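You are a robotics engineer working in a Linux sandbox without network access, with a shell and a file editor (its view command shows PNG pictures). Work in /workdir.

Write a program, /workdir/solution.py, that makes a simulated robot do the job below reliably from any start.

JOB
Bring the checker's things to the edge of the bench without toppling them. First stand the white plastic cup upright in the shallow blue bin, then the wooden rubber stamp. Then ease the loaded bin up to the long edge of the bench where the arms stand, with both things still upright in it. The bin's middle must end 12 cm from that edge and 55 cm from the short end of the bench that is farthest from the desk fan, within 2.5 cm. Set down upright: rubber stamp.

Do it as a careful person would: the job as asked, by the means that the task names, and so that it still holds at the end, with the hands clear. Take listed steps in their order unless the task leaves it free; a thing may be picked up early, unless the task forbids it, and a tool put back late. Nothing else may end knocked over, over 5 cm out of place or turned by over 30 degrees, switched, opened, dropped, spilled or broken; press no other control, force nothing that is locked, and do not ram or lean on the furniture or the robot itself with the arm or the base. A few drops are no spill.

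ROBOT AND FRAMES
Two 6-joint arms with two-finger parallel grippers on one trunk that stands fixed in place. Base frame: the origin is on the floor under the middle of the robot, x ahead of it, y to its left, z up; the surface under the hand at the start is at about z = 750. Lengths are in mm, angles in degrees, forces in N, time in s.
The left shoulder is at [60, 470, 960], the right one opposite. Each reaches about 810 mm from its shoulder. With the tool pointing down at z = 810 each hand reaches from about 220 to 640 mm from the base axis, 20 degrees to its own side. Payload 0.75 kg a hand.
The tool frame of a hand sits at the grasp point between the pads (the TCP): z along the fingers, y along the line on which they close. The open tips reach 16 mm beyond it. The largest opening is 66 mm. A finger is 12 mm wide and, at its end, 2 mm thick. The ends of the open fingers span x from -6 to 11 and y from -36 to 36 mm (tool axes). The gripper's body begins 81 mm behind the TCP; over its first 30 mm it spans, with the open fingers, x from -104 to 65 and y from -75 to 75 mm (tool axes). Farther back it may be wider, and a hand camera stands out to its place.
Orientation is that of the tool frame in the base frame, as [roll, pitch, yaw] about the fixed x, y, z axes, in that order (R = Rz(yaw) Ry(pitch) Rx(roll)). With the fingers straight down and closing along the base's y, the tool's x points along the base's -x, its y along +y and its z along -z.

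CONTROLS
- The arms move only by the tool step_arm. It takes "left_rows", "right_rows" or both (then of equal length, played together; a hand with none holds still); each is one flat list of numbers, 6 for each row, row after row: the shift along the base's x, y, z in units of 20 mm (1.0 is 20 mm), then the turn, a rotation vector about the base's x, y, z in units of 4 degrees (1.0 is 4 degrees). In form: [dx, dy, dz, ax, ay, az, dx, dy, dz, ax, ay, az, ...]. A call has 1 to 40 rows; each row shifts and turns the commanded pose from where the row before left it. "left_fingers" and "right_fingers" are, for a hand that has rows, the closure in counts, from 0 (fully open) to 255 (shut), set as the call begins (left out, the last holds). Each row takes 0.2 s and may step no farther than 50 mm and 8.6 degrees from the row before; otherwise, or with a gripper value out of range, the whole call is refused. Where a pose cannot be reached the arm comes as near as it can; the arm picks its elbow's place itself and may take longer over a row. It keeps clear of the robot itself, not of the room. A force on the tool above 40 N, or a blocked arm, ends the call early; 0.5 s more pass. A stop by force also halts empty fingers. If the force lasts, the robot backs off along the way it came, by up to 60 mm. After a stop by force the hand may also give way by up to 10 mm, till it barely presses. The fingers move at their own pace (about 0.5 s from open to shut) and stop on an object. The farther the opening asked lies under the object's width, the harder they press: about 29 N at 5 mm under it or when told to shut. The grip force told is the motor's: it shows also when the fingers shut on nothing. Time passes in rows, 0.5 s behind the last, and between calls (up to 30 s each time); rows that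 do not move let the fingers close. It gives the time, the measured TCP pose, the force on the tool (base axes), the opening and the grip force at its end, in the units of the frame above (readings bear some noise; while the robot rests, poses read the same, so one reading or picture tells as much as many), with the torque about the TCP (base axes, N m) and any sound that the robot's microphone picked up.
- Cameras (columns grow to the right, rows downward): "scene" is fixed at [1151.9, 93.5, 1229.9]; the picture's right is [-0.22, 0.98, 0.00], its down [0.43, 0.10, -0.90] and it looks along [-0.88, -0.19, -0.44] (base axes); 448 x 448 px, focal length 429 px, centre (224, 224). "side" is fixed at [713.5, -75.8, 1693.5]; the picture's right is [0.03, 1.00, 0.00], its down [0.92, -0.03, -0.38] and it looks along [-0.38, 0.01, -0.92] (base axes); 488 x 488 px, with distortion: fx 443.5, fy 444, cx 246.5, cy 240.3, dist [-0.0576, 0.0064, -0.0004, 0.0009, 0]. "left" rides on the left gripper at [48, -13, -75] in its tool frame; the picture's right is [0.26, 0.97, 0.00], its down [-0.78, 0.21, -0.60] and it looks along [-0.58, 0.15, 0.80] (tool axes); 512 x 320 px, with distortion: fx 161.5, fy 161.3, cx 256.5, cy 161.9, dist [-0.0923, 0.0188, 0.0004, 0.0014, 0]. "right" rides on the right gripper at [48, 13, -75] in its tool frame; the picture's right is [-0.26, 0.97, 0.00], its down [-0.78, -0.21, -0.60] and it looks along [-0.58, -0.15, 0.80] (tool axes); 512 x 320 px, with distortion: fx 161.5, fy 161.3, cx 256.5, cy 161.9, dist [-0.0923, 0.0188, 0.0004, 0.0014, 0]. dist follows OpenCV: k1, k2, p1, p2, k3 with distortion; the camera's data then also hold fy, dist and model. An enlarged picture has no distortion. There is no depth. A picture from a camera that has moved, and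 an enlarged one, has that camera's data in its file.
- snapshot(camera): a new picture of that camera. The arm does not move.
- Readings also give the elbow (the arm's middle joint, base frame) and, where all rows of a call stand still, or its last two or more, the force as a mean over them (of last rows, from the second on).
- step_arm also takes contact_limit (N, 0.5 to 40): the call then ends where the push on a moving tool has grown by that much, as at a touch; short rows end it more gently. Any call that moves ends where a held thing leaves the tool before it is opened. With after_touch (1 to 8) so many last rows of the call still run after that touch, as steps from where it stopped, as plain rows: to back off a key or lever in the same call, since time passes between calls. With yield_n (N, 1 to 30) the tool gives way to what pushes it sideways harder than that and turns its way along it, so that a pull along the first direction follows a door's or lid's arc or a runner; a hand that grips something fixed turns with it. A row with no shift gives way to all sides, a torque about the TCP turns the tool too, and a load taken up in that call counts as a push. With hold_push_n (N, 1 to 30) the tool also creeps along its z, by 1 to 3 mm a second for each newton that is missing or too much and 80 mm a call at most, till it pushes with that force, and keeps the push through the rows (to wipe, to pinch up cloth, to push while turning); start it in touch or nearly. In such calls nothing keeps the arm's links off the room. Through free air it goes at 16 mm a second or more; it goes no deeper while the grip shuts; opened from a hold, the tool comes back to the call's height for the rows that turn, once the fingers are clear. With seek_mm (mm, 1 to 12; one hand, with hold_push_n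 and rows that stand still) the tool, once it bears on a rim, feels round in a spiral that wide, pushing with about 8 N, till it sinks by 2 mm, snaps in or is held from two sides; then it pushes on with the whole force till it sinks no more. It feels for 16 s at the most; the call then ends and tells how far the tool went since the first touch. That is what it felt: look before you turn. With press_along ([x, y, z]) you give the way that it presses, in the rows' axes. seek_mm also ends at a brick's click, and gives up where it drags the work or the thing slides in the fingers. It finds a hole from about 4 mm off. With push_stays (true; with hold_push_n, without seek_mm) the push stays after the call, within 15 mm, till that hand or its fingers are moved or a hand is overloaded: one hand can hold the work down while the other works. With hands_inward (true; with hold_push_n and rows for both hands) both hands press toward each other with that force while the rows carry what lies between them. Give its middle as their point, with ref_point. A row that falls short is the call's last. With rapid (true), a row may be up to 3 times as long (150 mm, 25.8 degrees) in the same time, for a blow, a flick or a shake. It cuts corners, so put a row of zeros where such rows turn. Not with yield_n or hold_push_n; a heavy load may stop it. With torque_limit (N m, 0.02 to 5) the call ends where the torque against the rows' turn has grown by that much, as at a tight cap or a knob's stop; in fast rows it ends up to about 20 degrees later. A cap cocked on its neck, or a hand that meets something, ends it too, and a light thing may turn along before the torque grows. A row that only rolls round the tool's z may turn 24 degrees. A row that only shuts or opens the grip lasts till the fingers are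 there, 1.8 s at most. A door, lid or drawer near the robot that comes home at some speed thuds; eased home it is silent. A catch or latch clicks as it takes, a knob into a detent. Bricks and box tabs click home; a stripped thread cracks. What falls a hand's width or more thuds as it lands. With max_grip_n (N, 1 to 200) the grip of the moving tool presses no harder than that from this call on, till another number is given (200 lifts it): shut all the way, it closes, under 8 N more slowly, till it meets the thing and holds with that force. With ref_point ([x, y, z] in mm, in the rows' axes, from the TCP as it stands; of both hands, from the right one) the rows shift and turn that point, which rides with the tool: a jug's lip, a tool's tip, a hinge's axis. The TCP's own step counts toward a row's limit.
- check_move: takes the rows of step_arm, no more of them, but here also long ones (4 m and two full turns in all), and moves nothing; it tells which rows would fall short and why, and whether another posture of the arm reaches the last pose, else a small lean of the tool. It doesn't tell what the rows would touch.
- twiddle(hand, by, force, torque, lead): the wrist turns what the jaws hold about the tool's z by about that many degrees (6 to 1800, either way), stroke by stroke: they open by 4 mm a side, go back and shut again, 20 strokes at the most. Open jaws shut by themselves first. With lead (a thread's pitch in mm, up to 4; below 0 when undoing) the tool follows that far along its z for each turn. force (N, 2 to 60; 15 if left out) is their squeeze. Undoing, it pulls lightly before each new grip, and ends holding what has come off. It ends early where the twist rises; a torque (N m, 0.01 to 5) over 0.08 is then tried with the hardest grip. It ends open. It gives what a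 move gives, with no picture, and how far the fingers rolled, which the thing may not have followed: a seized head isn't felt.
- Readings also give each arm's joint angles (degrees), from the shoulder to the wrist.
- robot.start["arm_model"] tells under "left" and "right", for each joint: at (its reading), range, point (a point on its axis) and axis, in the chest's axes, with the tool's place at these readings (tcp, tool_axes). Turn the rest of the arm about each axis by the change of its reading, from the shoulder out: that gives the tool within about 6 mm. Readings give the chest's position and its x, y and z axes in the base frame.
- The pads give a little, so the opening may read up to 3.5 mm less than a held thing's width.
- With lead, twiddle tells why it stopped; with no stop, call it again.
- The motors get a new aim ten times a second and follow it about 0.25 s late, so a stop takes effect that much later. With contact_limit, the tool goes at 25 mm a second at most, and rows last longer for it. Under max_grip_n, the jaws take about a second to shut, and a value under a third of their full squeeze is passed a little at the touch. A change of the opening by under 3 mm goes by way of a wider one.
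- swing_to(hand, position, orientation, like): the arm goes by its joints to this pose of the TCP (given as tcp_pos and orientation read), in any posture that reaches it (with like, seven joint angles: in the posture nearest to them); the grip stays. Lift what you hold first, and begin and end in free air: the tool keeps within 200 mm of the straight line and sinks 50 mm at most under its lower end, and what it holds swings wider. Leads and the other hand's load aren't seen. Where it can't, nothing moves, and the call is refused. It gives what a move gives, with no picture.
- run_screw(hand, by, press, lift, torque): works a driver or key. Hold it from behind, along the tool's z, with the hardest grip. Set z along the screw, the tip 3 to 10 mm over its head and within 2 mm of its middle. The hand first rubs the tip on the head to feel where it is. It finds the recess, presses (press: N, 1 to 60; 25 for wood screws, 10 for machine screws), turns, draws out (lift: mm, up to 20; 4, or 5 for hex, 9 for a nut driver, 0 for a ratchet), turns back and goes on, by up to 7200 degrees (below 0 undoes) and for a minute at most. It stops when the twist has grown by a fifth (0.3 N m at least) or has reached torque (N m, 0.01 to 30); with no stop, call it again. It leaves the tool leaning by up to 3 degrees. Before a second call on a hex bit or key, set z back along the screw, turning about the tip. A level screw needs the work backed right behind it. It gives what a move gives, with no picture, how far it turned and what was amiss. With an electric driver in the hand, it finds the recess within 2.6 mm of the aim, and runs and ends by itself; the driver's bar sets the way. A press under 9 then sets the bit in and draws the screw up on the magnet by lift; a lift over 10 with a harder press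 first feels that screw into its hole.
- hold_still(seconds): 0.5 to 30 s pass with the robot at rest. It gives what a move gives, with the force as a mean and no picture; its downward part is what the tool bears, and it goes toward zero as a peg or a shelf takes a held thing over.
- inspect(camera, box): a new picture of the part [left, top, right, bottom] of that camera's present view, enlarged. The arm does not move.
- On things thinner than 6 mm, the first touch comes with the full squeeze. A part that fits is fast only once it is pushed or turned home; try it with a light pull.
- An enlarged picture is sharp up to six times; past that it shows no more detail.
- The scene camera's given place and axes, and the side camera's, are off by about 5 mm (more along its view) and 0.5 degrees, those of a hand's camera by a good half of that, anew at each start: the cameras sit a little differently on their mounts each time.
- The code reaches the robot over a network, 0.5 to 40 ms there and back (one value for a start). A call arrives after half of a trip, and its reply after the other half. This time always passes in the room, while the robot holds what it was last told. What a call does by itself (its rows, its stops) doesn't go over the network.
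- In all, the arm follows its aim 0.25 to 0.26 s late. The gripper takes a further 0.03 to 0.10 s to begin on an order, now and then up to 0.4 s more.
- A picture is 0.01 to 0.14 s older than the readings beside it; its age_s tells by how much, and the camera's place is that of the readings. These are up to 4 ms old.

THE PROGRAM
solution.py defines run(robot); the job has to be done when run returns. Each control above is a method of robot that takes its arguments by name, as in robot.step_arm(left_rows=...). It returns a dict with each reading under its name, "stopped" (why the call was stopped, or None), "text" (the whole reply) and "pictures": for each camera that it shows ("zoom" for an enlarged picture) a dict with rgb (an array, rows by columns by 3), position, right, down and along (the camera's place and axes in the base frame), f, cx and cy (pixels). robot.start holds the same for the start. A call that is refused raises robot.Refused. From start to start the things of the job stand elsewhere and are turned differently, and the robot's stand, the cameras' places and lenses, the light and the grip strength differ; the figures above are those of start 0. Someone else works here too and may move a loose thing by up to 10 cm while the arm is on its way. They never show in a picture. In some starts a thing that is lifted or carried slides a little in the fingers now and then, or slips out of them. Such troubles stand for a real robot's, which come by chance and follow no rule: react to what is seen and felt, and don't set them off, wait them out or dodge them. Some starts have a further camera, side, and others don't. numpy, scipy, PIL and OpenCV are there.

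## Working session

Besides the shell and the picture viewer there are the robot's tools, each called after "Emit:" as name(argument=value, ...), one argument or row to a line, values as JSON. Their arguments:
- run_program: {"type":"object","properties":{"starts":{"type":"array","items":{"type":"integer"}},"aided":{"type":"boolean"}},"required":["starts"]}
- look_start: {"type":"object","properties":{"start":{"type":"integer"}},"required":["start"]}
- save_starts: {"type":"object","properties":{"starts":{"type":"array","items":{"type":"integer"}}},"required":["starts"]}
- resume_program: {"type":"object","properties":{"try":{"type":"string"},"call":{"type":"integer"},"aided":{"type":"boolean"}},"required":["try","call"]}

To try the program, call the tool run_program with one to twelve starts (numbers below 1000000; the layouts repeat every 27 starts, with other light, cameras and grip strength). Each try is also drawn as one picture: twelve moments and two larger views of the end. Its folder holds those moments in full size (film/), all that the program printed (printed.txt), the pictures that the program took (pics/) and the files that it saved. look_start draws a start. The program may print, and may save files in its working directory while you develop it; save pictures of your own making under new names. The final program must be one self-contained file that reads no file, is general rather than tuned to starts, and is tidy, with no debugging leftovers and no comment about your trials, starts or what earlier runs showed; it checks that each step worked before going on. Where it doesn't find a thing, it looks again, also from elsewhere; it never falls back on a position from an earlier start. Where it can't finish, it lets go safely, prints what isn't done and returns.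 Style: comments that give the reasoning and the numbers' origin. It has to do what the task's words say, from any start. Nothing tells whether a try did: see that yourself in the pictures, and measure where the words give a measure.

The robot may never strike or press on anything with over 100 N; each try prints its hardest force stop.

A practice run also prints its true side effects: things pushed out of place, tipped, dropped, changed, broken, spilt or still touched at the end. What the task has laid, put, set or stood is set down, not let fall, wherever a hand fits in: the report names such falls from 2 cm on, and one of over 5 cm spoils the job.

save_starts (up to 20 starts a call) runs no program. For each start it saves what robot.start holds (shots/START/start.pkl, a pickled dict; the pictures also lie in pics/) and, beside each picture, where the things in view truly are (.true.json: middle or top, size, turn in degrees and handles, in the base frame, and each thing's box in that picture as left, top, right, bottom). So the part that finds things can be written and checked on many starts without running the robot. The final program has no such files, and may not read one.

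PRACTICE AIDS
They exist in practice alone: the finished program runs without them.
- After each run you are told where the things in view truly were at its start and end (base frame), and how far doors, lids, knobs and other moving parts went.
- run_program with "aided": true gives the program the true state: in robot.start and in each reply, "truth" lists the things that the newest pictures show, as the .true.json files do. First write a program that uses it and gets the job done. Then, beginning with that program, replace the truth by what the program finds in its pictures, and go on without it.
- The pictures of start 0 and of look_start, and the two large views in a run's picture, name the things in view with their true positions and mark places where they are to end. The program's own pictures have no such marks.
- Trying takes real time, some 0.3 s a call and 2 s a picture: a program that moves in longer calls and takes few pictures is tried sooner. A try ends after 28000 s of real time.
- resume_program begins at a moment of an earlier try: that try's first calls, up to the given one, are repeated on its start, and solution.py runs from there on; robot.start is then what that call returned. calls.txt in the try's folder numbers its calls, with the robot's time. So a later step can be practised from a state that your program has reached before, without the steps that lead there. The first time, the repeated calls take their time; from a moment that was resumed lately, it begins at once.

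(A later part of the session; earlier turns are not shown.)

View /workdir/runs/058_start193/film.png

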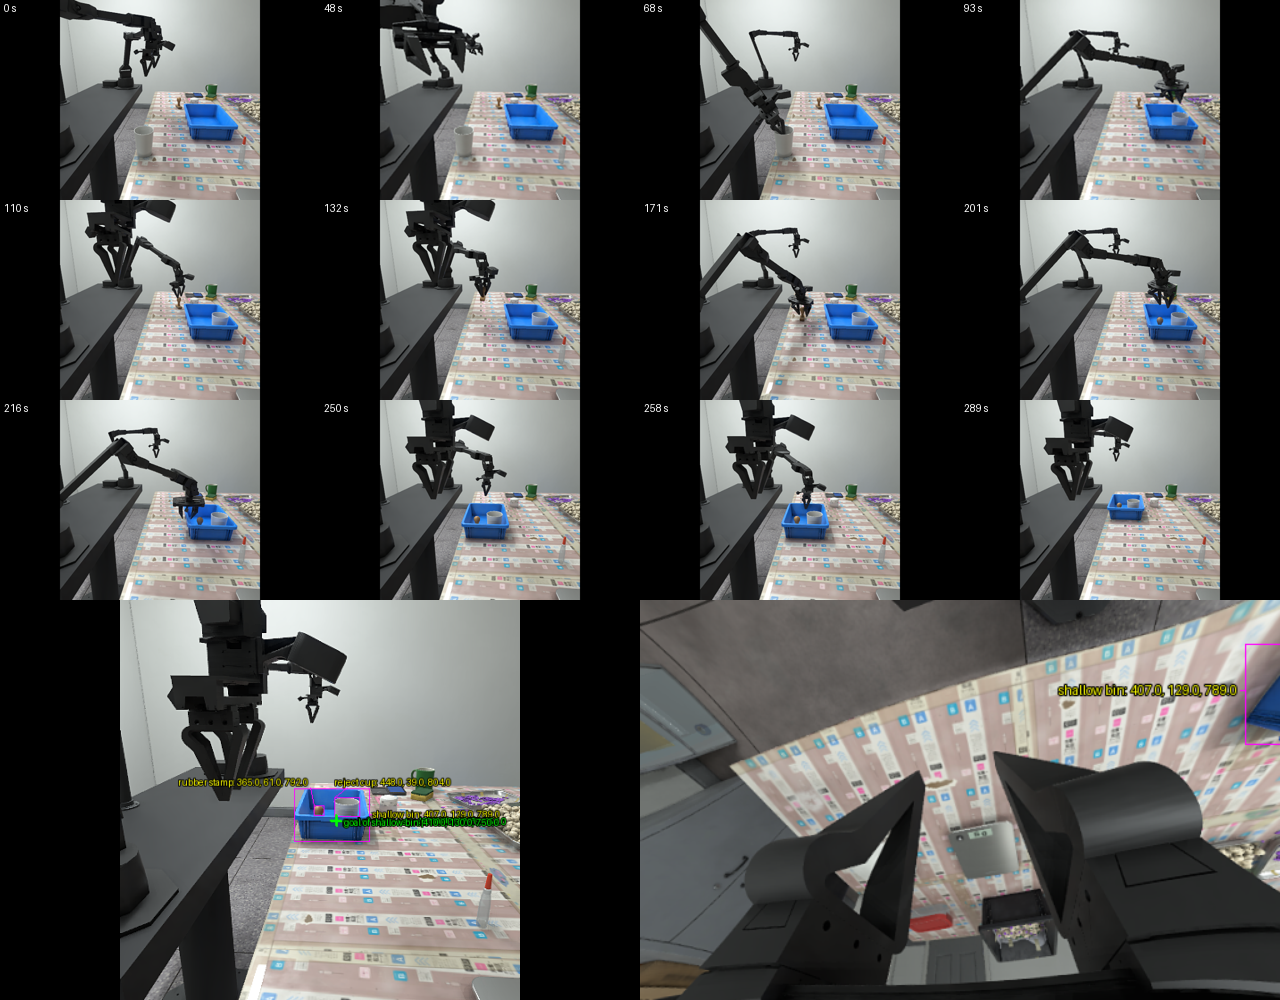

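Emit:
run_program(
  starts=[200,201,202,203,204,205,206,207,208,209,210,212],
)

```text
start 200: the program ran to its end; ended at 235 s after 205 calls; force stops 0; side effects: none; picture: runs/059_start200/film.png
truly, at the start (base frame, mm): reject cup middle [415.0, -338.0, 800.0], turned 39.0 degrees; shallow blue bin top [547.0, -68.0, 754.0], turned 180.0 degrees; rubber stamp middle [384.0, 29.0, 788.0], turned -65.0 degrees; shallow bin middle [547.0, -68.0, 789.0], turned 180.0 degrees; bare bench strip top [370.0, -150.0, 750.0], turned 90.0 degrees; nozzle cap middle [635.0, -415.0, 838.0], turned 65.0 degrees; fresh glue bottle middle [635.0, -415.0, 798.0], turned 65.0 degrees; nozzle cap middle [700.0, -470.0, 838.0], turned 115.0 degrees; fresh glue bottle middle [700.0, -470.0, 798.0], turned 115.0 degrees; dial middle [555.0, 200.0, 798.0], turned to 0.0 degrees (shut 0.0, open 355.0); clockwork timer middle [555.0, 200.0, 767.0], turned -110.0 degrees; tyre bag middle [793.0, -362.0, 775.0]
truly, at the end (base frame, mm): reject cup middle [405.0, -7.0, 804.0], turned 85.0 degrees; shallow blue bin top [359.0, 75.0, 754.0], turned -180.0 degrees; rubber stamp middle [315.0, 75.0, 792.0], turned -81.0 degrees; shallow bin middle [359.0, 75.0, 789.0], turned -180.0 degrees; bare bench strip top [370.0, -150.0, 750.0], turned 90.0 degrees; nozzle cap middle [635.0, -415.0, 838.0], turned 65.0 degrees; ink pad middle [595.0, 485.0, 758.0], turned 90.0 degrees
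truly, parts that move: dial turns from 0 (shut) to 355 (open) degrees: 0 at the start, 0 to 0 on the way, 0 at the end; bench scale tare button slides from 0 (shut) to 2 (open) mm: -0 at the start, -0 to -0 on the way, -0 at the end
Done: cup and stamp stand in the bin at its place.

start 201: the program ran to its end; ended at 277 s after 246 calls; force stops 0; side effects: none; picture: runs/059_start201/film.png
truly, at the start (base frame, mm): reject cup middle [304.0, -231.0, 800.0], turned -106.0 degrees; shallow blue bin top [633.0, -166.0, 754.0], turned 180.0 degrees; rubber stamp middle [457.0, 76.0, 788.0], turned 169.0 degrees; shallow bin middle [633.0, -166.0, 789.0], turned 180.0 degrees; bare bench strip top [370.0, -150.0, 750.0], turned 90.0 degrees; nozzle cap middle [635.0, -415.0, 838.0], turned 65.0 degrees; fresh glue bottle middle [635.0, -415.0, 798.0], turned 65.0 degrees; dial middle [555.0, 200.0, 798.0], turned to 0.0 degrees (shut 0.0, open 355.0); clockwork timer middle [555.0, 200.0, 767.0], turned -110.0 degrees; nozzle cap middle [700.0, -470.0, 838.0], turned 115.0 degrees; fresh glue bottle middle [700.0, -470.0, 798.0], turned 115.0 degrees; tyre bag middle [793.0, -362.0, 775.0]; batch card middle [570.0, 340.0, 751.0], turned 94.0 degrees; bench scale middle [665.0, -640.0, 759.0], turned -90.0 degrees
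truly, at the end (base frame, mm): reject cup middle [359.0, -12.0, 804.0], turned -100.0 degrees; shallow blue bin top [353.0, 81.0, 754.0], turned -179.0 degrees; rubber stamp middle [371.0, 130.0, 792.0], turned 170.0 degrees; shallow bin middle [353.0, 81.0, 789.0], turned -179.0 degrees; bare bench strip top [370.0, -150.0, 750.0], turned 90.0 degrees; nozzle cap middle [635.0, -415.0, 838.0], turned 65.0 degrees; ink pad middle [595.0, 485.0, 758.0], turned 90.0 degrees
truly, parts that move: dial turns from 0 (shut) to 355 (open) degrees: 0 at the start, 0 to 0 on the way, 0 at the end; bench scale tare button slides from 0 (shut) to 2 (open) mm: -0 at the start, -0 to -0 on the way, -0 at the end
Done: cup and stamp stand in the bin at its place.

start 202: the program ran to its end; ended at 227 s after 197 calls; force stops 0; side effects: none; picture: runs/059_start202/film.png
truly, at the start (base frame, mm): reject cup middle [405.0, -208.0, 800.0], turned -96.0 degrees; shallow blue bin top [554.0, 32.0, 754.0], turned 180.0 degrees; rubber stamp middle [416.0, 374.0, 788.0], turned 44.0 degrees; shallow bin middle [554.0, 32.0, 789.0], turned 180.0 degrees; bare bench strip top [320.0, -50.0, 750.0], turned 90.0 degrees; dial middle [505.0, 300.0, 798.0], turned to 0.0 degrees (shut 0.0, open 355.0); clockwork timer middle [505.0, 300.0, 767.0], turned -110.0 degrees; batch card middle [520.0, 440.0, 751.0], turned 94.0 degrees; nozzle cap middle [585.0, -315.0, 838.0], turned 65.0 degrees; sponge middle [675.0, 500.0, 766.0]; ink pad middle [545.0, 585.0, 758.0], turned 90.0 degrees; fresh glue bottle middle [585.0, -315.0, 798.0], turned 65.0 degrees; plain toy head middle [808.0, 205.0, 779.0], turned -61.0 degrees
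truly, at the end (base frame, mm): reject cup middle [299.0, 87.0, 804.0], turned -66.0 degrees; shallow blue bin top [315.0, 176.0, 754.0], turned -178.0 degrees; rubber stamp middle [263.0, 242.0, 792.0], turned 46.0 degrees; shallow bin middle [315.0, 176.0, 789.0], turned -178.0 degrees; bare bench strip top [320.0, -50.0, 750.0], turned 90.0 degrees; bench scale tare button middle [529.0, -595.0, 769.0], slid to -0.0 (shut 0.0, open 2.0); batch card middle [520.0, 440.0, 751.0], turned 94.0 degrees; ink pad middle [545.0, 585.0, 758.0], turned 90.0 degrees; desk fan vanes middle [611.0, -827.0, 1015.0], turned to 0.0 degrees (shut 0.0, open 180.0); dial middle [505.0, 300.0, 798.0], turned to 0.0 degrees (shut 0.0, open 355.0); bench scale middle [615.0, -540.0, 759.0], turned -90.0 degrees; nozzle cap middle [585.0, -315.0, 838.0], turned 65.0 degrees; clockwork timer middle [505.0, 300.0, 767.0], turned -110.0 degrees
truly, parts that move: dial turns from 0 (shut) to 355 (open) degrees: 0 at the start, 0 to 0 on the way, 0 at the end; bench scale tare button slides from 0 (shut) to 2 (open) mm: -0 at the start, -0 to -0 on the way, -0 at the end; desk fan vanes turns from 0 (shut) to 180 (open) degrees: 0 at the start, 0 to 0 on the way, 0 at the end
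Done: cup and stamp stand in the bin at its place.

start 203: the program ran to its end; ended at 228 s after 200 calls; force stops 0; side effects: none; picture: runs/059_start203/film.png
truly, at the start (base frame, mm): reject cup middle [321.0, -305.0, 800.0], turned 92.0 degrees; shallow blue bin top [556.0, 31.0, 754.0], turned 180.0 degrees; rubber stamp middle [367.0, 360.0, 788.0], turned -47.0 degrees; shallow bin middle [556.0, 31.0, 789.0], turned 180.0 degrees; bare bench strip top [320.0, 0.0, 750.0], turned 90.0 degrees; dial middle [505.0, 350.0, 798.0], turned to 0.0 degrees (shut 0.0, open 355.0); clockwork timer middle [505.0, 350.0, 767.0], turned -110.0 degrees; batch card middle [520.0, 490.0, 751.0], turned 94.0 degrees; nozzle cap middle [585.0, -265.0, 838.0], turned 65.0 degrees; fresh glue bottle middle [585.0, -265.0, 798.0], turned 65.0 degrees; nozzle cap middle [650.0, -320.0, 838.0], turned 115.0 degrees; sponge middle [675.0, 550.0, 766.0]; plain toy head middle [808.0, 255.0, 779.0], turned -61.0 degrees; plain toy head middle [810.0, 219.0, 784.0], turned 159.0 degrees; plain toy head middle [820.0, 271.0, 783.0], turned 162.0 degrees; plain toy head middle [822.0, 237.0, 781.0], turned -130.0 degrees
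truly, at the end (base frame, mm): reject cup middle [297.0, 140.0, 804.0], turned 127.0 degrees; shallow blue bin top [313.0, 229.0, 754.0], turned -179.0 degrees; rubber stamp middle [271.0, 295.0, 792.0], turned -76.0 degrees; shallow bin middle [313.0, 229.0, 789.0], turned -179.0 degrees; bare bench strip top [320.0, 0.0, 750.0], turned 90.0 degrees; bench scale tare button middle [529.0, -545.0, 769.0], slid to -0.0 (shut 0.0, open 2.0); batch card middle [520.0, 490.0, 751.0], turned 94.0 degrees; dial middle [505.0, 350.0, 798.0], turned to 0.0 degrees (shut 0.0, open 355.0); ink pad middle [545.0, 635.0, 758.0], turned 90.0 degrees; clockwork timer middle [505.0, 350.0, 767.0], turned -110.0 degrees; desk fan middle [593.0, -814.0, 949.0], turned 155.0 degrees; bench scale middle [615.0, -490.0, 759.0], turned -90.0 degrees
truly, parts that move: dial turns from 0 (shut) to 355 (open) degrees: 0 at the start, 0 to 0 on the way, 0 at the end; bench scale tare button slides from 0 (shut) to 2 (open) mm: -0 at the start, -0 to -0 on the way, -0 at the end; desk fan vanes turns from 0 (shut) to 180 (open) degrees: 0 at the start, 0 to 0 on the way, 0 at the end
Done: cup and stamp stand in the bin at its place.

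start 204: the program ran to its end; ended at 226 s after 191 calls; force stops 0; side effects: none; picture: runs/059_start204/film.png
truly, at the start (base frame, mm): reject cup middle [330.0, -405.0, 800.0], turned -108.0 degrees; shallow blue bin top [553.0, -59.0, 754.0], turned 180.0 degrees; rubber stamp middle [315.0, 99.0, 788.0], turned -61.0 degrees; shallow bin middle [553.0, -59.0, 789.0], turned 180.0 degrees; bare bench strip top [320.0, -100.0, 750.0], turned 90.0 degrees; dial middle [505.0, 250.0, 798.0], turned to 0.0 degrees (shut 0.0, open 355.0); nozzle cap middle [585.0, -365.0, 838.0], turned 65.0 degrees; clockwork timer middle [505.0, 250.0, 767.0], turned -110.0 degrees; fresh glue bottle middle [585.0, -365.0, 798.0], turned 65.0 degrees; nozzle cap middle [650.0, -420.0, 838.0], turned 115.0 degrees; fresh glue bottle middle [650.0, -420.0, 798.0], turned 115.0 degrees; batch card middle [520.0, 390.0, 751.0], turned 94.0 degrees
truly, at the end (base frame, mm): reject cup middle [360.0, 38.0, 804.0], turned -73.0 degrees; shallow blue bin top [313.0, 128.0, 754.0], turned 179.0 degrees; rubber stamp middle [268.0, 130.0, 792.0], turned -115.0 degrees; shallow bin middle [313.0, 128.0, 789.0], turned 179.0 degrees; bare bench strip top [320.0, -100.0, 750.0], turned 90.0 degrees; bench scale tare button middle [529.0, -645.0, 769.0], slid to -0.0 (shut 0.0, open 2.0); ink pad middle [545.0, 535.0, 758.0], turned 90.0 degrees; nozzle cap middle [585.0, -365.0, 838.0], turned 65.0 degrees; batch card middle [520.0, 390.0, 751.0], turned 94.0 degrees; bench scale middle [615.0, -590.0, 759.0], turned -90.0 degrees; nozzle cap middle [650.0, -420.0, 838.0], turned 115.0 degrees; fresh glue bottle middle [585.0, -365.0, 798.0], turned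 65.0 degrees; desk fan vanes middle [611.0, -877.0, 1015.0], turned to 0.0 degrees (shut 0.0, open 180.0); dial middle [505.0, 250.0, 798.0], turned to 0.0 degrees (shut 0.0, open 355.0)
truly, parts that move: dial turns from 0 (shut) to 355 (open) degrees: 0 at the start, 0 to 0 on the way, 0 at the end; bench scale tare button slides from 0 (shut) to 2 (open) mm: -0 at the start, -0 to -0 on the way, -0 at the end; desk fan vanes turns from 0 (shut) to 180 (open) degrees: 0 at the start, 0 to 0 on the way, 0 at the end
Done: cup and stamp stand in the bin at its place.

start 205: the program ran to its end; ended at 228 s after 198 calls; force stops 0; side effects: none; picture: runs/059_start205/film.png
truly, at the start (base frame, mm): reject cup middle [418.0, -372.0, 800.0], turned -173.0 degrees; shallow blue bin top [509.0, -134.0, 754.0], turned 180.0 degrees; rubber stamp middle [325.0, 134.0, 788.0], turned -135.0 degrees; shallow bin middle [509.0, -134.0, 789.0], turned 180.0 degrees; bare bench strip top [370.0, -100.0, 750.0], turned 90.0 degrees; nozzle cap middle [635.0, -365.0, 838.0], turned 65.0 degrees; dial middle [555.0, 250.0, 798.0], turned to 0.0 degrees (shut 0.0, open 355.0); fresh glue bottle middle [635.0, -365.0, 798.0], turned 65.0 degrees; clockwork timer middle [555.0, 250.0, 767.0], turned -110.0 degrees; nozzle cap middle [700.0, -420.0, 838.0], turned 115.0 degrees; fresh glue bottle middle [700.0, -420.0, 798.0], turned 115.0 degrees
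truly, at the end (base frame, mm): reject cup middle [322.0, 38.0, 804.0], turned -159.0 degrees; shallow blue bin top [358.0, 130.0, 754.0], turned 180.0 degrees; rubber stamp middle [359.0, 195.0, 792.0], turned -151.0 degrees; shallow bin middle [358.0, 130.0, 789.0], turned 180.0 degrees; bare bench strip top [370.0, -100.0, 750.0], turned 90.0 degrees; ink pad middle [595.0, 535.0, 758.0], turned 90.0 degrees; batch card middle [570.0, 390.0, 751.0], turned 94.0 degrees; nozzle cap middle [635.0, -365.0, 838.0], turned 65.0 degrees
truly, parts that move: dial turns from 0 (shut) to 355 (open) degrees: 0 at the start, 0 to 0 on the way, 0 at the end; bench scale tare button slides from 0 (shut) to 2 (open) mm: -0 at the start, -0 to -0 on the way, -0 at the end
Done: cup and stamp stand in the bin at its place.

start 206: the program ran to its end; ended at 249 s after 209 calls; force stops 0; side effects: none; picture: runs/059_start206/film.png
truly, at the start (base frame, mm): reject cup middle [344.0, -289.0, 800.0], turned 96.0 degrees; shallow blue bin top [548.0, -28.0, 754.0], turned 180.0 degrees; rubber stamp middle [423.0, 199.0, 788.0], turned -140.0 degrees; shallow bin middle [548.0, -28.0, 789.0], turned 180.0 degrees; bare bench strip top [370.0, -50.0, 750.0], turned 90.0 degrees; dial middle [555.0, 300.0, 798.0], turned to 0.0 degrees (shut 0.0, open 355.0); clockwork timer middle [555.0, 300.0, 767.0], turned -110.0 degrees; nozzle cap middle [635.0, -315.0, 838.0], turned 65.0 degrees; fresh glue bottle middle [635.0, -315.0, 798.0], turned 65.0 degrees
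truly, at the end (base frame, mm): reject cup middle [398.0, 89.0, 804.0], turned 116.0 degrees; shallow blue bin top [355.0, 180.0, 754.0], turned 178.0 degrees; rubber stamp middle [312.0, 251.0, 792.0], turned -134.0 degrees; shallow bin middle [355.0, 180.0, 789.0], turned 178.0 degrees; bare bench strip top [370.0, -50.0, 750.0], turned 90.0 degrees; bench scale tare button middle [579.0, -595.0, 769.0], slid to -0.0 (shut 0.0, open 2.0); batch card middle [570.0, 440.0, 751.0], turned 94.0 degrees; ink pad middle [595.0, 585.0, 758.0], turned 90.0 degrees; dial middle [555.0, 300.0, 798.0], turned to 0.0 degrees (shut 0.0, open 355.0)
truly, parts that move: dial turns from 0 (shut) to 355 (open) degrees: 0 at the start, 0 to 0 on the way, 0 at the end; bench scale tare button slides from 0 (shut) to 2 (open) mm: -0 at the start, -0 to -0 on the way, -0 at the end; desk fan vanes turns from 0 (shut) to 180 (open) degrees: 0 at the start, 0 to 0 on the way, 0 at the end
Done: cup and stamp stand in the bin at its place.

start 207: the program ran to its end; ended at 248 s after 201 calls; force stops 0; side effects: none; picture: runs/059_start207/film.png
truly, at the start (base frame, mm): reject cup middle [401.0, -282.0, 800.0], turned 133.0 degrees; shallow blue bin top [535.0, -21.0, 754.0], turned 180.0 degrees; rubber stamp middle [385.0, 185.0, 788.0], turned -77.0 degrees; shallow bin middle [535.0, -21.0, 789.0], turned 180.0 degrees; bare bench strip top [370.0, -50.0, 750.0], turned 90.0 degrees; dial middle [555.0, 300.0, 798.0], turned to 0.0 degrees (shut 0.0, open 355.0); clockwork timer middle [555.0, 300.0, 767.0], turned -110.0 degrees; batch card middle [570.0, 440.0, 751.0], turned 94.0 degrees; nozzle cap middle [635.0, -315.0, 838.0],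 turned 65.0 degrees; fresh glue bottle middle [635.0, -315.0, 798.0], turned 65.0 degrees
truly, at the end (base frame, mm): reject cup middle [336.0, 92.0, 804.0], turned -163.0 degrees; shallow blue bin top [355.0, 179.0, 754.0], turned 179.0 degrees; rubber stamp middle [333.0, 247.0, 792.0], turned -79.0 degrees; shallow bin middle [355.0, 179.0, 789.0], turned 179.0 degrees; bare bench strip top [370.0, -50.0, 750.0], turned 90.0 degrees; batch card middle [570.0, 440.0, 751.0], turned 94.0 degrees; ink pad middle [595.0, 585.0, 758.0], turned 90.0 degrees; dial middle [555.0, 300.0, 798.0], turned to 0.0 degrees (shut 0.0, open 355.0)
truly, parts that move: dial turns from 0 (shut) to 355 (open) degrees: 0 at the start, 0 to 0 on the way, 0 at the end; bench scale tare button slides from 0 (shut) to 2 (open) mm: -0 at the start, -0 to -0 on the way, -0 at the end; desk fan vanes turns from 0 (shut) to 180 (open) degrees: 0 at the start, 0 to 0 on the way, 0 at the end
Done: cup and stamp stand in the bin at its place.

start 208: the program ran to its end; ended at 291 s after 267 calls; force stops 0; side effects: none; picture: runs/059_start208/film.png
truly, at the start (base frame, mm): reject cup middle [304.0, -274.0, 800.0], turned 156.0 degrees; shallow blue bin top [550.0, -155.0, 754.0], turned -180.0 degrees; rubber stamp middle [433.0, 211.0, 788.0], turned 43.0 degrees; shallow bin middle [550.0, -155.0, 789.0], turned -180.0 degrees; bare bench strip top [370.0, -150.0, 750.0], turned 90.0 degrees; nozzle cap middle [635.0, -415.0, 838.0], turned 65.0 degrees; dial middle [555.0, 200.0, 798.0], turned to 0.0 degrees (shut 0.0, open 355.0); fresh glue bottle middle [635.0, -415.0, 798.0], turned 65.0 degrees; clockwork timer middle [555.0, 200.0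, 767.0], turned -110.0 degrees
truly, at the end (base frame, mm): reject cup middle [374.0, -9.0, 804.0], turned 164.0 degrees; shallow blue bin top [353.0, 81.0, 754.0], turned 179.0 degrees; rubber stamp middle [313.0, 105.0, 792.0], turned -16.0 degrees; shallow bin middle [353.0, 81.0, 789.0], turned 179.0 degrees; bare bench strip top [370.0, -150.0, 750.0], turned 90.0 degrees; bench scale tare button middle [579.0, -695.0, 769.0], slid to -0.0 (shut 0.0, open 2.0); nozzle cap middle [635.0, -415.0, 838.0], turned 65.0 degrees; ink pad middle [595.0, 485.0, 758.0], turned 90.0 degrees
truly, parts that move: dial turns from 0 (shut) to 355 (open) degrees: 0 at the start, 0 to 0 on the way, 0 at the end; bench scale tare button slides from 0 (shut) to 2 (open) mm: -0 at the start, -0 to -0 on the way, -0 at the end
Done: cup and stamp stand in the bin at its place.

start 209: the program ran to its end; ended at 292 s after 253 calls; force stops 0; side effects: none; picture: runs/059_start209/film.png
truly, at the start (base frame, mm): reject cup middle [298.0, -392.0, 800.0], turned -86.0 degrees; shallow blue bin top [625.0, -111.0, 754.0], turned 180.0 degrees; rubber stamp middle [439.0, 181.0, 788.0], turned 115.0 degrees; shallow bin middle [625.0, -111.0, 789.0], turned 180.0 degrees; bare bench strip top [370.0, -150.0, 750.0], turned 90.0 degrees; dial middle [555.0, 200.0, 798.0], turned to 0.0 degrees (shut 0.0, open 355.0); clockwork timer middle [555.0, 200.0, 767.0], turned -110.0 degrees; batch card middle [570.0, 340.0, 751.0], turned 94.0 degrees; nozzle cap middle [635.0, -415.0, 838.0], turned 65.0 degrees; fresh glue bottle middle [635.0, -415.0, 798.0], turned 65.0 degrees
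truly, at the end (base frame, mm): reject cup middle [378.0, -13.0, 804.0], turned -57.0 degrees; shallow blue bin top [358.0, 79.0, 754.0], turned 179.0 degrees; rubber stamp middle [317.0, 58.0, 792.0], turned 43.0 degrees; shallow bin middle [358.0, 79.0, 789.0], turned 179.0 degrees; bare bench strip top [370.0, -150.0, 750.0], turned 90.0 degrees; nozzle cap middle [635.0, -415.0, 838.0], turned 65.0 degrees; ink pad middle [595.0, 485.0, 758.0], turned 90.0 degrees
truly, parts that move: dial turns from 0 (shut) to 355 (open) degrees: 0 at the start, 0 to 0 on the way, 0 at the end; bench scale tare button slides from 0 (shut) to 2 (open) mm: -0 at the start, -0 to -0 on the way, -0 at the end
Done: cup and stamp stand in the bin at its place.

start 210: the program ran to its end; ended at 244 s after 224 calls; force stops 0; side effects: none; picture: runs/059_start210/film.png
truly, at the start (base frame, mm): reject cup middle [417.0, -233.0, 800.0], turned -141.0 degrees; shallow blue bin top [558.0, 27.0, 754.0], turned 180.0 degrees; rubber stamp middle [223.0, 208.0, 788.0], turned 151.0 degrees; shallow bin middle [558.0, 27.0, 789.0], turned 180.0 degrees; bare bench strip top [320.0, -100.0, 750.0], turned 90.0 degrees; dial middle [505.0, 250.0, 798.0], turned to 0.0 degrees (shut 0.0, open 355.0); clockwork timer middle [505.0, 250.0, 767.0], turned -110.0 degrees; nozzle cap middle [585.0, -365.0, 838.0], turned 65.0 degrees; fresh glue bottle middle [585.0, -365.0, 798.0], turned 65.0 degrees; batch card middle [520.0, 390.0, 751.0], turned 94.0 degrees
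truly, at the end (base frame, mm): reject cup middle [298.0, 42.0, 804.0], turned -91.0 degrees; shallow blue bin top [312.0, 130.0, 754.0], turned -180.0 degrees; rubber stamp middle [262.0, 197.0, 792.0], turned -87.0 degrees; shallow bin middle [312.0, 130.0, 789.0], turned -180.0 degrees; bare bench strip top [320.0, -100.0, 750.0], turned 90.0 degrees; bench scale tare button middle [529.0, -645.0, 769.0], slid to -0.0 (shut 0.0, open 2.0); ink pad middle [545.0, 535.0, 758.0], turned 90.0 degrees; nozzle cap middle [585.0, -365.0, 838.0], turned 65.0 degrees; batch card middle [520.0, 390.0, 751.0], turned 94.0 degrees; bench scale middle [615.0, -590.0, 759.0], turned -90.0 degrees; nozzle cap middle [650.0, -420.0, 838.0], turned 115.0 degrees; desk fan vanes middle [611.0, -877.0, 1015.0], turned to 0.0 degrees (shut 0.0, open 180.0); fresh glue bottle middle [585.0, -365.0, 798.0], turned 65.0 degrees; dial middle [505.0, 250.0, 798.0], turned to 0.0 degrees (shut 0.0, open 355.0)
truly, parts that move: dial turns from 0 (shut) to 355 (open) degrees: 0 at the start, 0 to 0 on the way, 0 at the end; bench scale tare button slides from 0 (shut) to 2 (open) mm: -0 at the start, -0 to -0 on the way, -0 at the end; desk fan vanes turns from 0 (shut) to 180 (open) degrees: 0 at the start, 0 to 0 on the way, 0 at the end
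Done: cup and stamp stand in the bin at its place.

start 212: the program ran to its end; ended at 292 s after 263 calls; force stops 0; side effects: none; picture: runs/059_start212/film.png
truly, at the start (base frame, mm): reject cup middle [394.0, -361.0, 800.0], turned 131.0 degrees; shallow blue bin top [576.0, -167.0, 754.0], turned 180.0 degrees; rubber stamp middle [331.0, 272.0, 788.0], turned 2.0 degrees; shallow bin middle [576.0, -167.0, 789.0], turned 180.0 degrees; bare bench strip top [370.0, -100.0, 750.0], turned 90.0 degrees; dial middle [555.0, 250.0, 798.0], turned to 0.0 degrees (shut 0.0, open 355.0); clockwork timer middle [555.0, 250.0, 767.0], turned -110.0 degrees; nozzle cap middle [635.0, -365.0, 838.0], turned 65.0 degrees; fresh glue bottle middle [635.0, -365.0, 798.0], turned 65.0 degrees; nozzle cap middle [700.0, -420.0, 838.0], turned 115.0 degrees; batch card middle [570.0, 390.0, 751.0], turned 94.0 degrees
truly, at the end (base frame, mm): reject cup middle [321.0, 37.0, 804.0], turned 142.0 degrees; shallow blue bin top [359.0, 127.0, 754.0], turned -180.0 degrees; rubber stamp middle [316.0, 169.0, 792.0], turned -47.0 degrees; shallow bin middle [359.0, 127.0, 789.0], turned -180.0 degrees; bare bench strip top [370.0, -100.0, 750.0], turned 90.0 degrees; ink pad middle [595.0, 535.0, 758.0], turned 90.0 degrees; nozzle cap middle [635.0, -365.0, 838.0], turned 65.0 degrees; batch card middle [570.0, 390.0, 751.0], turned 94.0 degrees
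truly, parts that move: dial turns from 0 (shut) to 355 (open) degrees: 0 at the start, 0 to 0 on the way, 0 at the end; bench scale tare button slides from 0 (shut) to 2 (open) mm: -0 at the start, -0 to -0 on the way, -0 at the end
Done: cup and stamp stand in the bin at its place.
```

```bash
cd /workdir && md5sum solution.py old/solution_ctx9.py && wc -l solution.py && grep -nE "open\(|pickle|truth|imwrite|\.save\(" solution.py; ls runs | tail -5
```

```text
dec0186f7bf9c7f03bbbd95f8c1bbb7e  solution.py
dec0186f7bf9c7f03bbbd95f8c1bbb7e  old/solution_ctx9.py
1879 solution.py
059_start207
059_start208
059_start209
059_start210
059_start212
```

Emit:
run_program(
  starts=[238,213,214],
)

```text
start 238: the program ran to its end; ended at 299 s after 268 calls; force stops 0; side effects: none; picture: runs/060_start238/film.png
truly, at the start (base frame, mm): reject cup middle [410.0, -389.0, 800.0], turned 54.0 degrees; shallow blue bin top [586.0, -159.0, 754.0], turned -180.0 degrees; rubber stamp middle [365.0, 352.0, 788.0], turned -91.0 degrees; shallow bin middle [586.0, -159.0, 789.0], turned -180.0 degrees; bare bench strip top [320.0, -100.0, 750.0], turned 90.0 degrees; dial middle [505.0, 250.0, 798.0], turned to 0.0 degrees (shut 0.0, open 355.0); clockwork timer middle [505.0, 250.0, 767.0], turned -110.0 degrees; nozzle cap middle [585.0, -365.0, 838.0], turned 65.0 degrees; batch card middle [520.0, 390.0, 751.0], turned 94.0 degrees; fresh glue bottle middle [585.0, -365.0, 798.0], turned 65.0 degrees; nozzle cap middle [650.0, -420.0, 838.0], turned 115.0 degrees; fresh glue bottle middle [650.0, -420.0, 798.0], turned 115.0 degrees
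truly, at the end (base frame, mm): reject cup middle [276.0, 40.0, 804.0], turned 68.0 degrees; shallow blue bin top [311.0, 130.0, 754.0], turned -180.0 degrees; rubber stamp middle [270.0, 175.0, 792.0], turned -179.0 degrees; shallow bin middle [311.0, 130.0, 789.0], turned -180.0 degrees; bare bench strip top [320.0, -100.0, 750.0], turned 90.0 degrees; bench scale tare button middle [529.0, -645.0, 769.0], slid to -0.0 (shut 0.0, open 2.0); ink pad middle [545.0, 535.0, 758.0], turned 90.0 degrees; nozzle cap middle [585.0, -365.0, 838.0], turned 65.0 degrees; batch card middle [520.0, 390.0, 751.0], turned 94.0 degrees; bench scale middle [615.0, -590.0, 759.0], turned -90.0 degrees; nozzle cap middle [650.0, -420.0, 838.0], turned 115.0 degrees; fresh glue bottle middle [585.0, -365.0, 798.0], turned 65.0 degrees; desk fan vanes middle [611.0, -876.0, 1015.0], turned to 0.0 degrees (shut 0.0, open 180.0); dial middle [505.0, 250.0, 798.0], turned to 0.0 degrees (shut 0.0, open 355.0)
truly, parts that move: dial turns from 0 (shut) to 355 (open) degrees: 0 at the start, 0 to 0 on the way, 0 at the end; bench scale tare button slides from 0 (shut) to 2 (open) mm: -0 at the start, -0 to -0 on the way, -0 at the end; desk fan vanes turns from 0 (shut) to 180 (open) degrees: 0 at the start, 0 to 0 on the way, 0 at the end
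Done: cup and stamp stand in the bin at its place.

start 213: the program ran to its end; ended at 247 s after 204 calls; force stops 0; side effects: none; picture: runs/060_start213/film.png
truly, at the start (base frame, mm): reject cup middle [314.0, -113.0, 800.0], turned 87.0 degrees; shallow blue bin top [572.0, -1.0, 754.0], turned 180.0 degrees; rubber stamp middle [339.0, 169.0, 788.0], turned 75.0 degrees; shallow bin middle [572.0, -1.0, 789.0], turned 180.0 degrees; bare bench strip top [370.0, -50.0, 750.0], turned 90.0 degrees; dial middle [555.0, 300.0, 798.0], turned to 0.0 degrees (shut 0.0, open 355.0); clockwork timer middle [555.0, 300.0, 767.0], turned -110.0 degrees; batch card middle [570.0, 440.0, 751.0], turned 94.0 degrees; nozzle cap middle [635.0, -315.0, 838.0], turned 65.0 degrees; fresh glue bottle middle [635.0, -315.0, 798.0], turned 65.0 degrees
truly, at the end (base frame, mm): reject cup middle [339.0, 89.0, 804.0], turned 100.0 degrees; shallow blue bin top [359.0, 176.0, 754.0], turned 179.0 degrees; rubber stamp middle [319.0, 244.0, 792.0], turned 104.0 degrees; shallow bin middle [359.0, 176.0, 789.0], turned 179.0 degrees; bare bench strip top [370.0, -50.0, 750.0], turned 90.0 degrees; batch card middle [570.0, 440.0, 751.0], turned 94.0 degrees; ink pad middle [595.0, 585.0, 758.0], turned 90.0 degrees; desk fan vanes middle [661.0, -827.0, 1015.0], turned to 0.0 degrees (shut 0.0, open 180.0); dial middle [555.0, 300.0, 798.0], turned to 0.0 degrees (shut 0.0, open 355.0)
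truly, parts that move: dial turns from 0 (shut) to 355 (open) degrees: 0 at the start, 0 to 0 on the way, 0 at the end; bench scale tare button slides from 0 (shut) to 2 (open) mm: -0 at the start, -0 to -0 on the way, -0 at the end; desk fan vanes turns from 0 (shut) to 180 (open) degrees: 0 at the start, 0 to 0 on the way, 0 at the end
Done: cup and stamp stand in the bin at its place.

start 214: the program ran to its end; ended at 239 s after 197 calls; force stops 0; side effects: none; picture: runs/060_start214/film.png
truly, at the start (base frame, mm): reject cup middle [298.0, -228.0, 800.0], turned -127.0 degrees; shallow blue bin top [532.0, -27.0, 754.0], turned 180.0 degrees; rubber stamp middle [347.0, 258.0, 788.0], turned -142.0 degrees; shallow bin middle [532.0, -27.0, 789.0], turned 180.0 degrees; bare bench strip top [320.0, -150.0, 750.0], turned 90.0 degrees; dial middle [505.0, 200.0, 798.0], turned to 0.0 degrees (shut 0.0, open 355.0); clockwork timer middle [505.0, 200.0, 767.0], turned -110.0 degrees; batch card middle [520.0, 340.0, 751.0], turned 94.0 degrees; ink pad middle [545.0, 485.0, 758.0], turned 90.0 degrees
truly, at the end (base frame, mm): reject cup middle [292.0, -10.0, 804.0], turned -97.0 degrees; shallow blue bin top [312.0, 78.0, 754.0], turned 178.0 degrees; rubber stamp middle [271.0, 147.0, 792.0], turned -120.0 degrees; shallow bin middle [312.0, 78.0, 789.0], turned 178.0 degrees; bare bench strip top [320.0, -150.0, 750.0], turned 90.0 degrees; nozzle cap middle [585.0, -415.0, 838.0], turned 65.0 degrees; bench scale tare button middle [529.0, -695.0, 769.0], slid to -0.0 (shut 0.0, open 2.0); ink pad middle [545.0, 485.0, 758.0], turned 90.0 degrees; nozzle cap middle [650.0, -470.0, 838.0], turned 115.0 degrees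; fresh glue bottle middle [585.0, -415.0, 798.0], turned 65.0 degrees; batch card middle [520.0, 340.0, 751.0], turned 94.0 degrees; bench scale middle [615.0, -640.0, 759.0], turned -90.0 degrees; fresh glue bottle middle [650.0, -470.0, 798.0], turned 115.0 degrees
truly, parts that move: dial turns from 0 (shut) to 355 (open) degrees: 0 at the start, 0 to 0 on the way, 0 at the end; bench scale tare button slides from 0 (shut) to 2 (open) mm: -0 at the start, -0 to -0 on the way, -0 at the end
Done: cup and stamp stand in the bin at its place.
```

View /workdir/runs/060_start238/film.png

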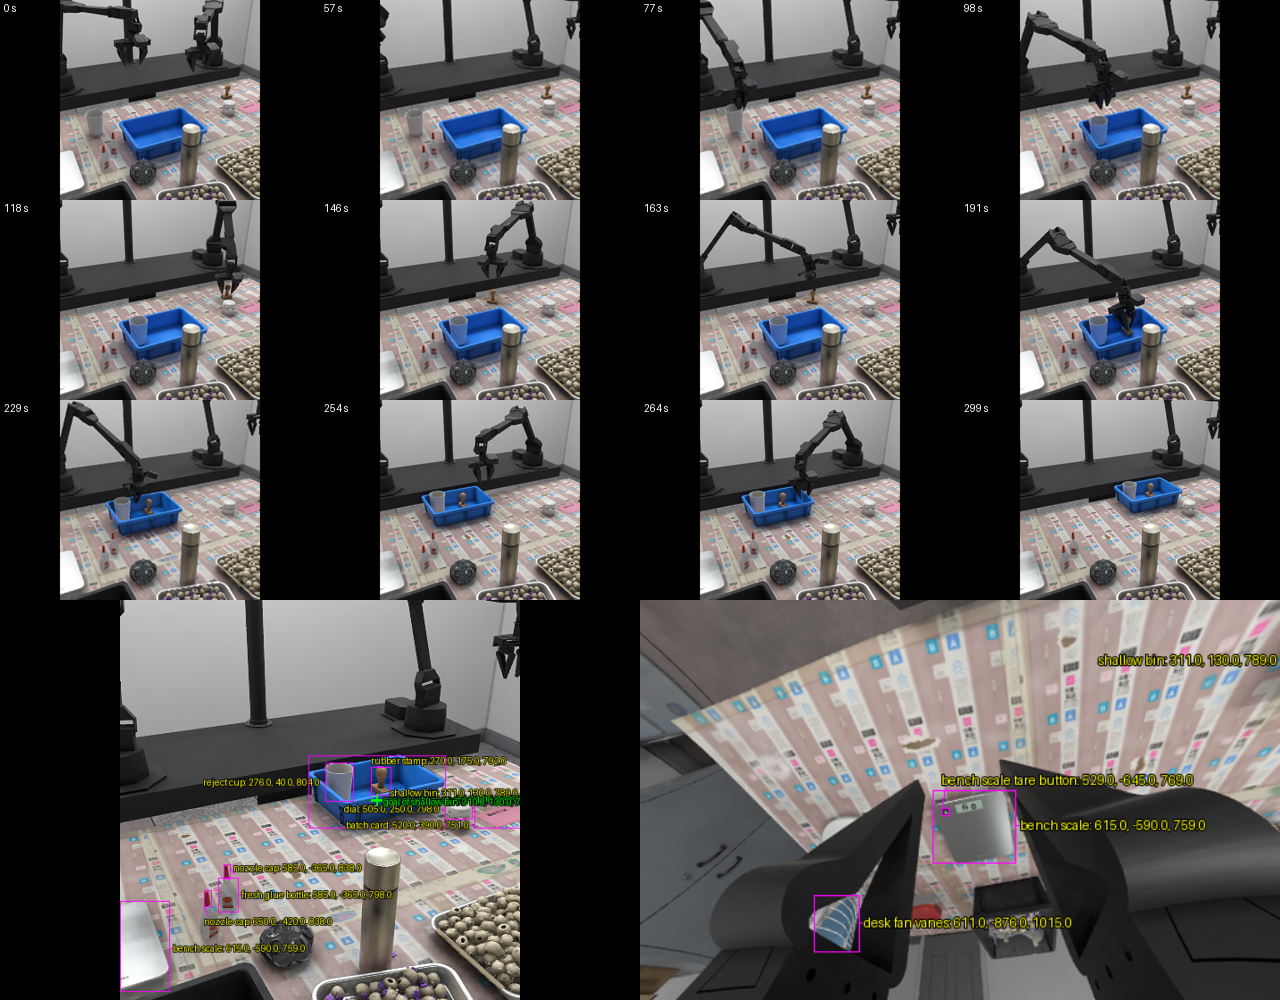

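View /workdir/runs/060_start213/film.png

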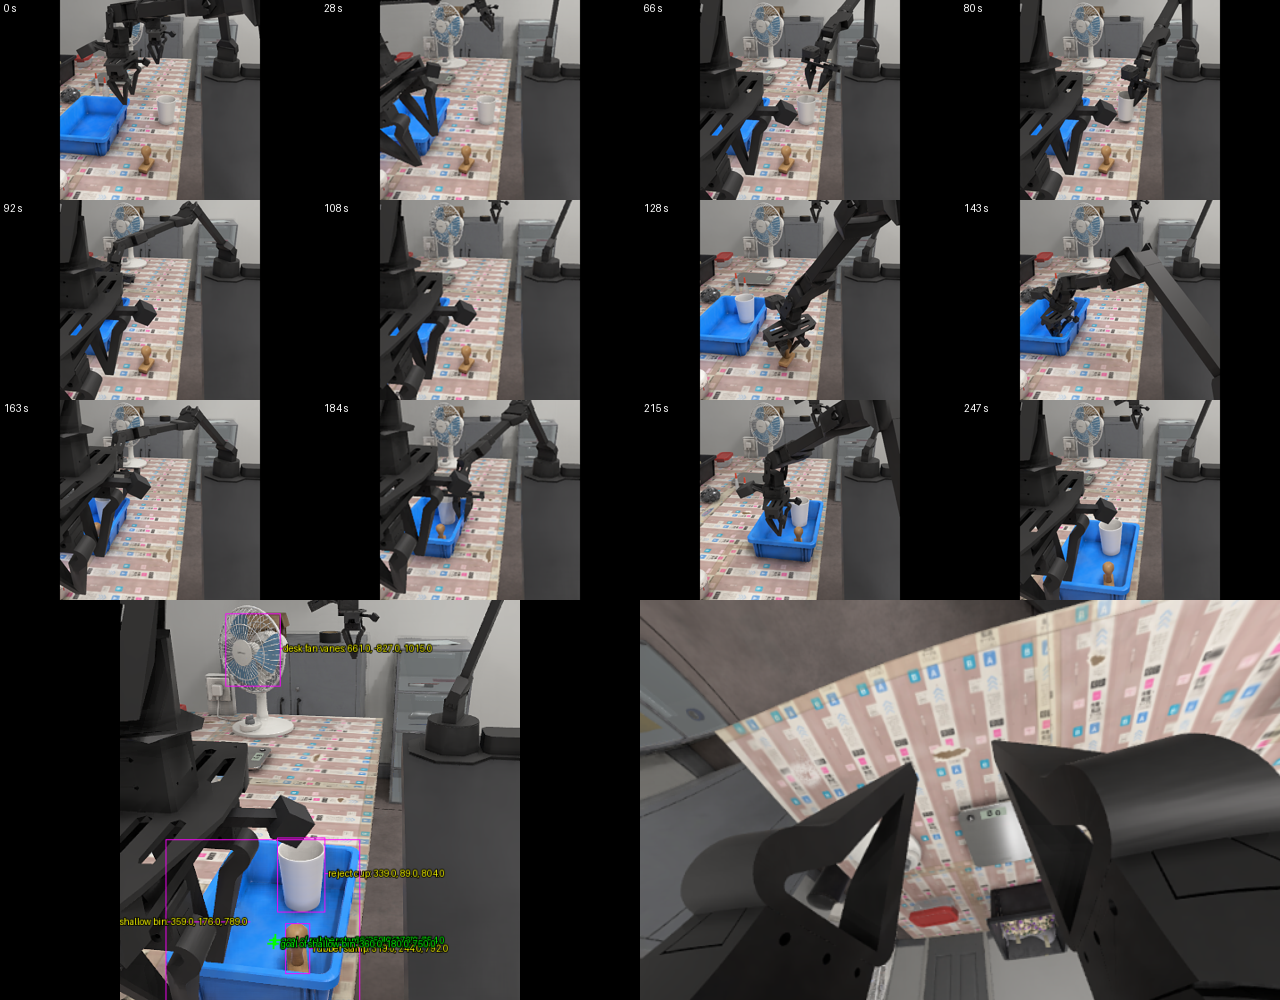

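View /workdir/runs/060_start214/film.png

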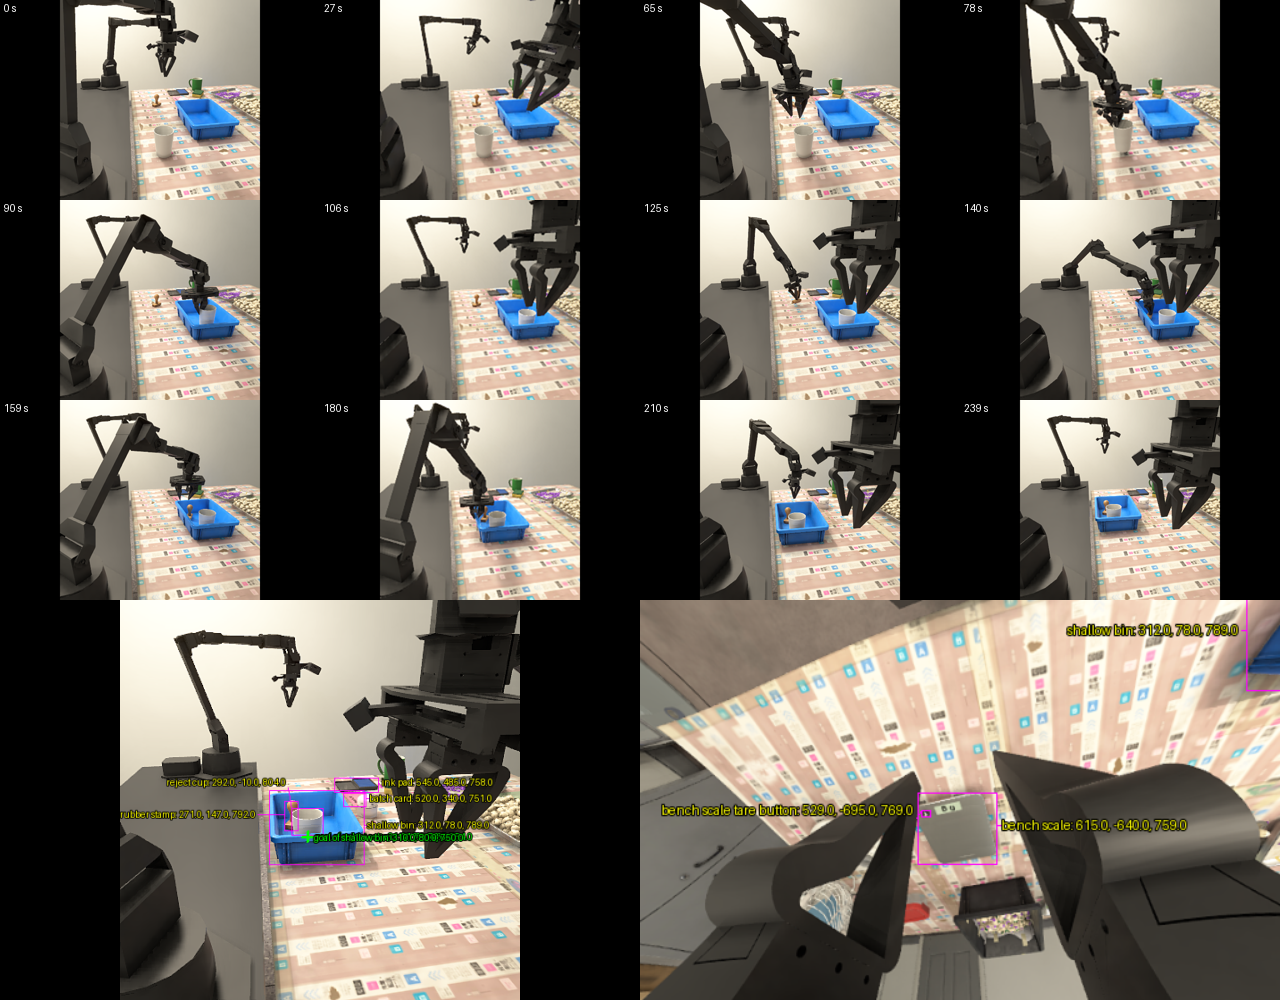

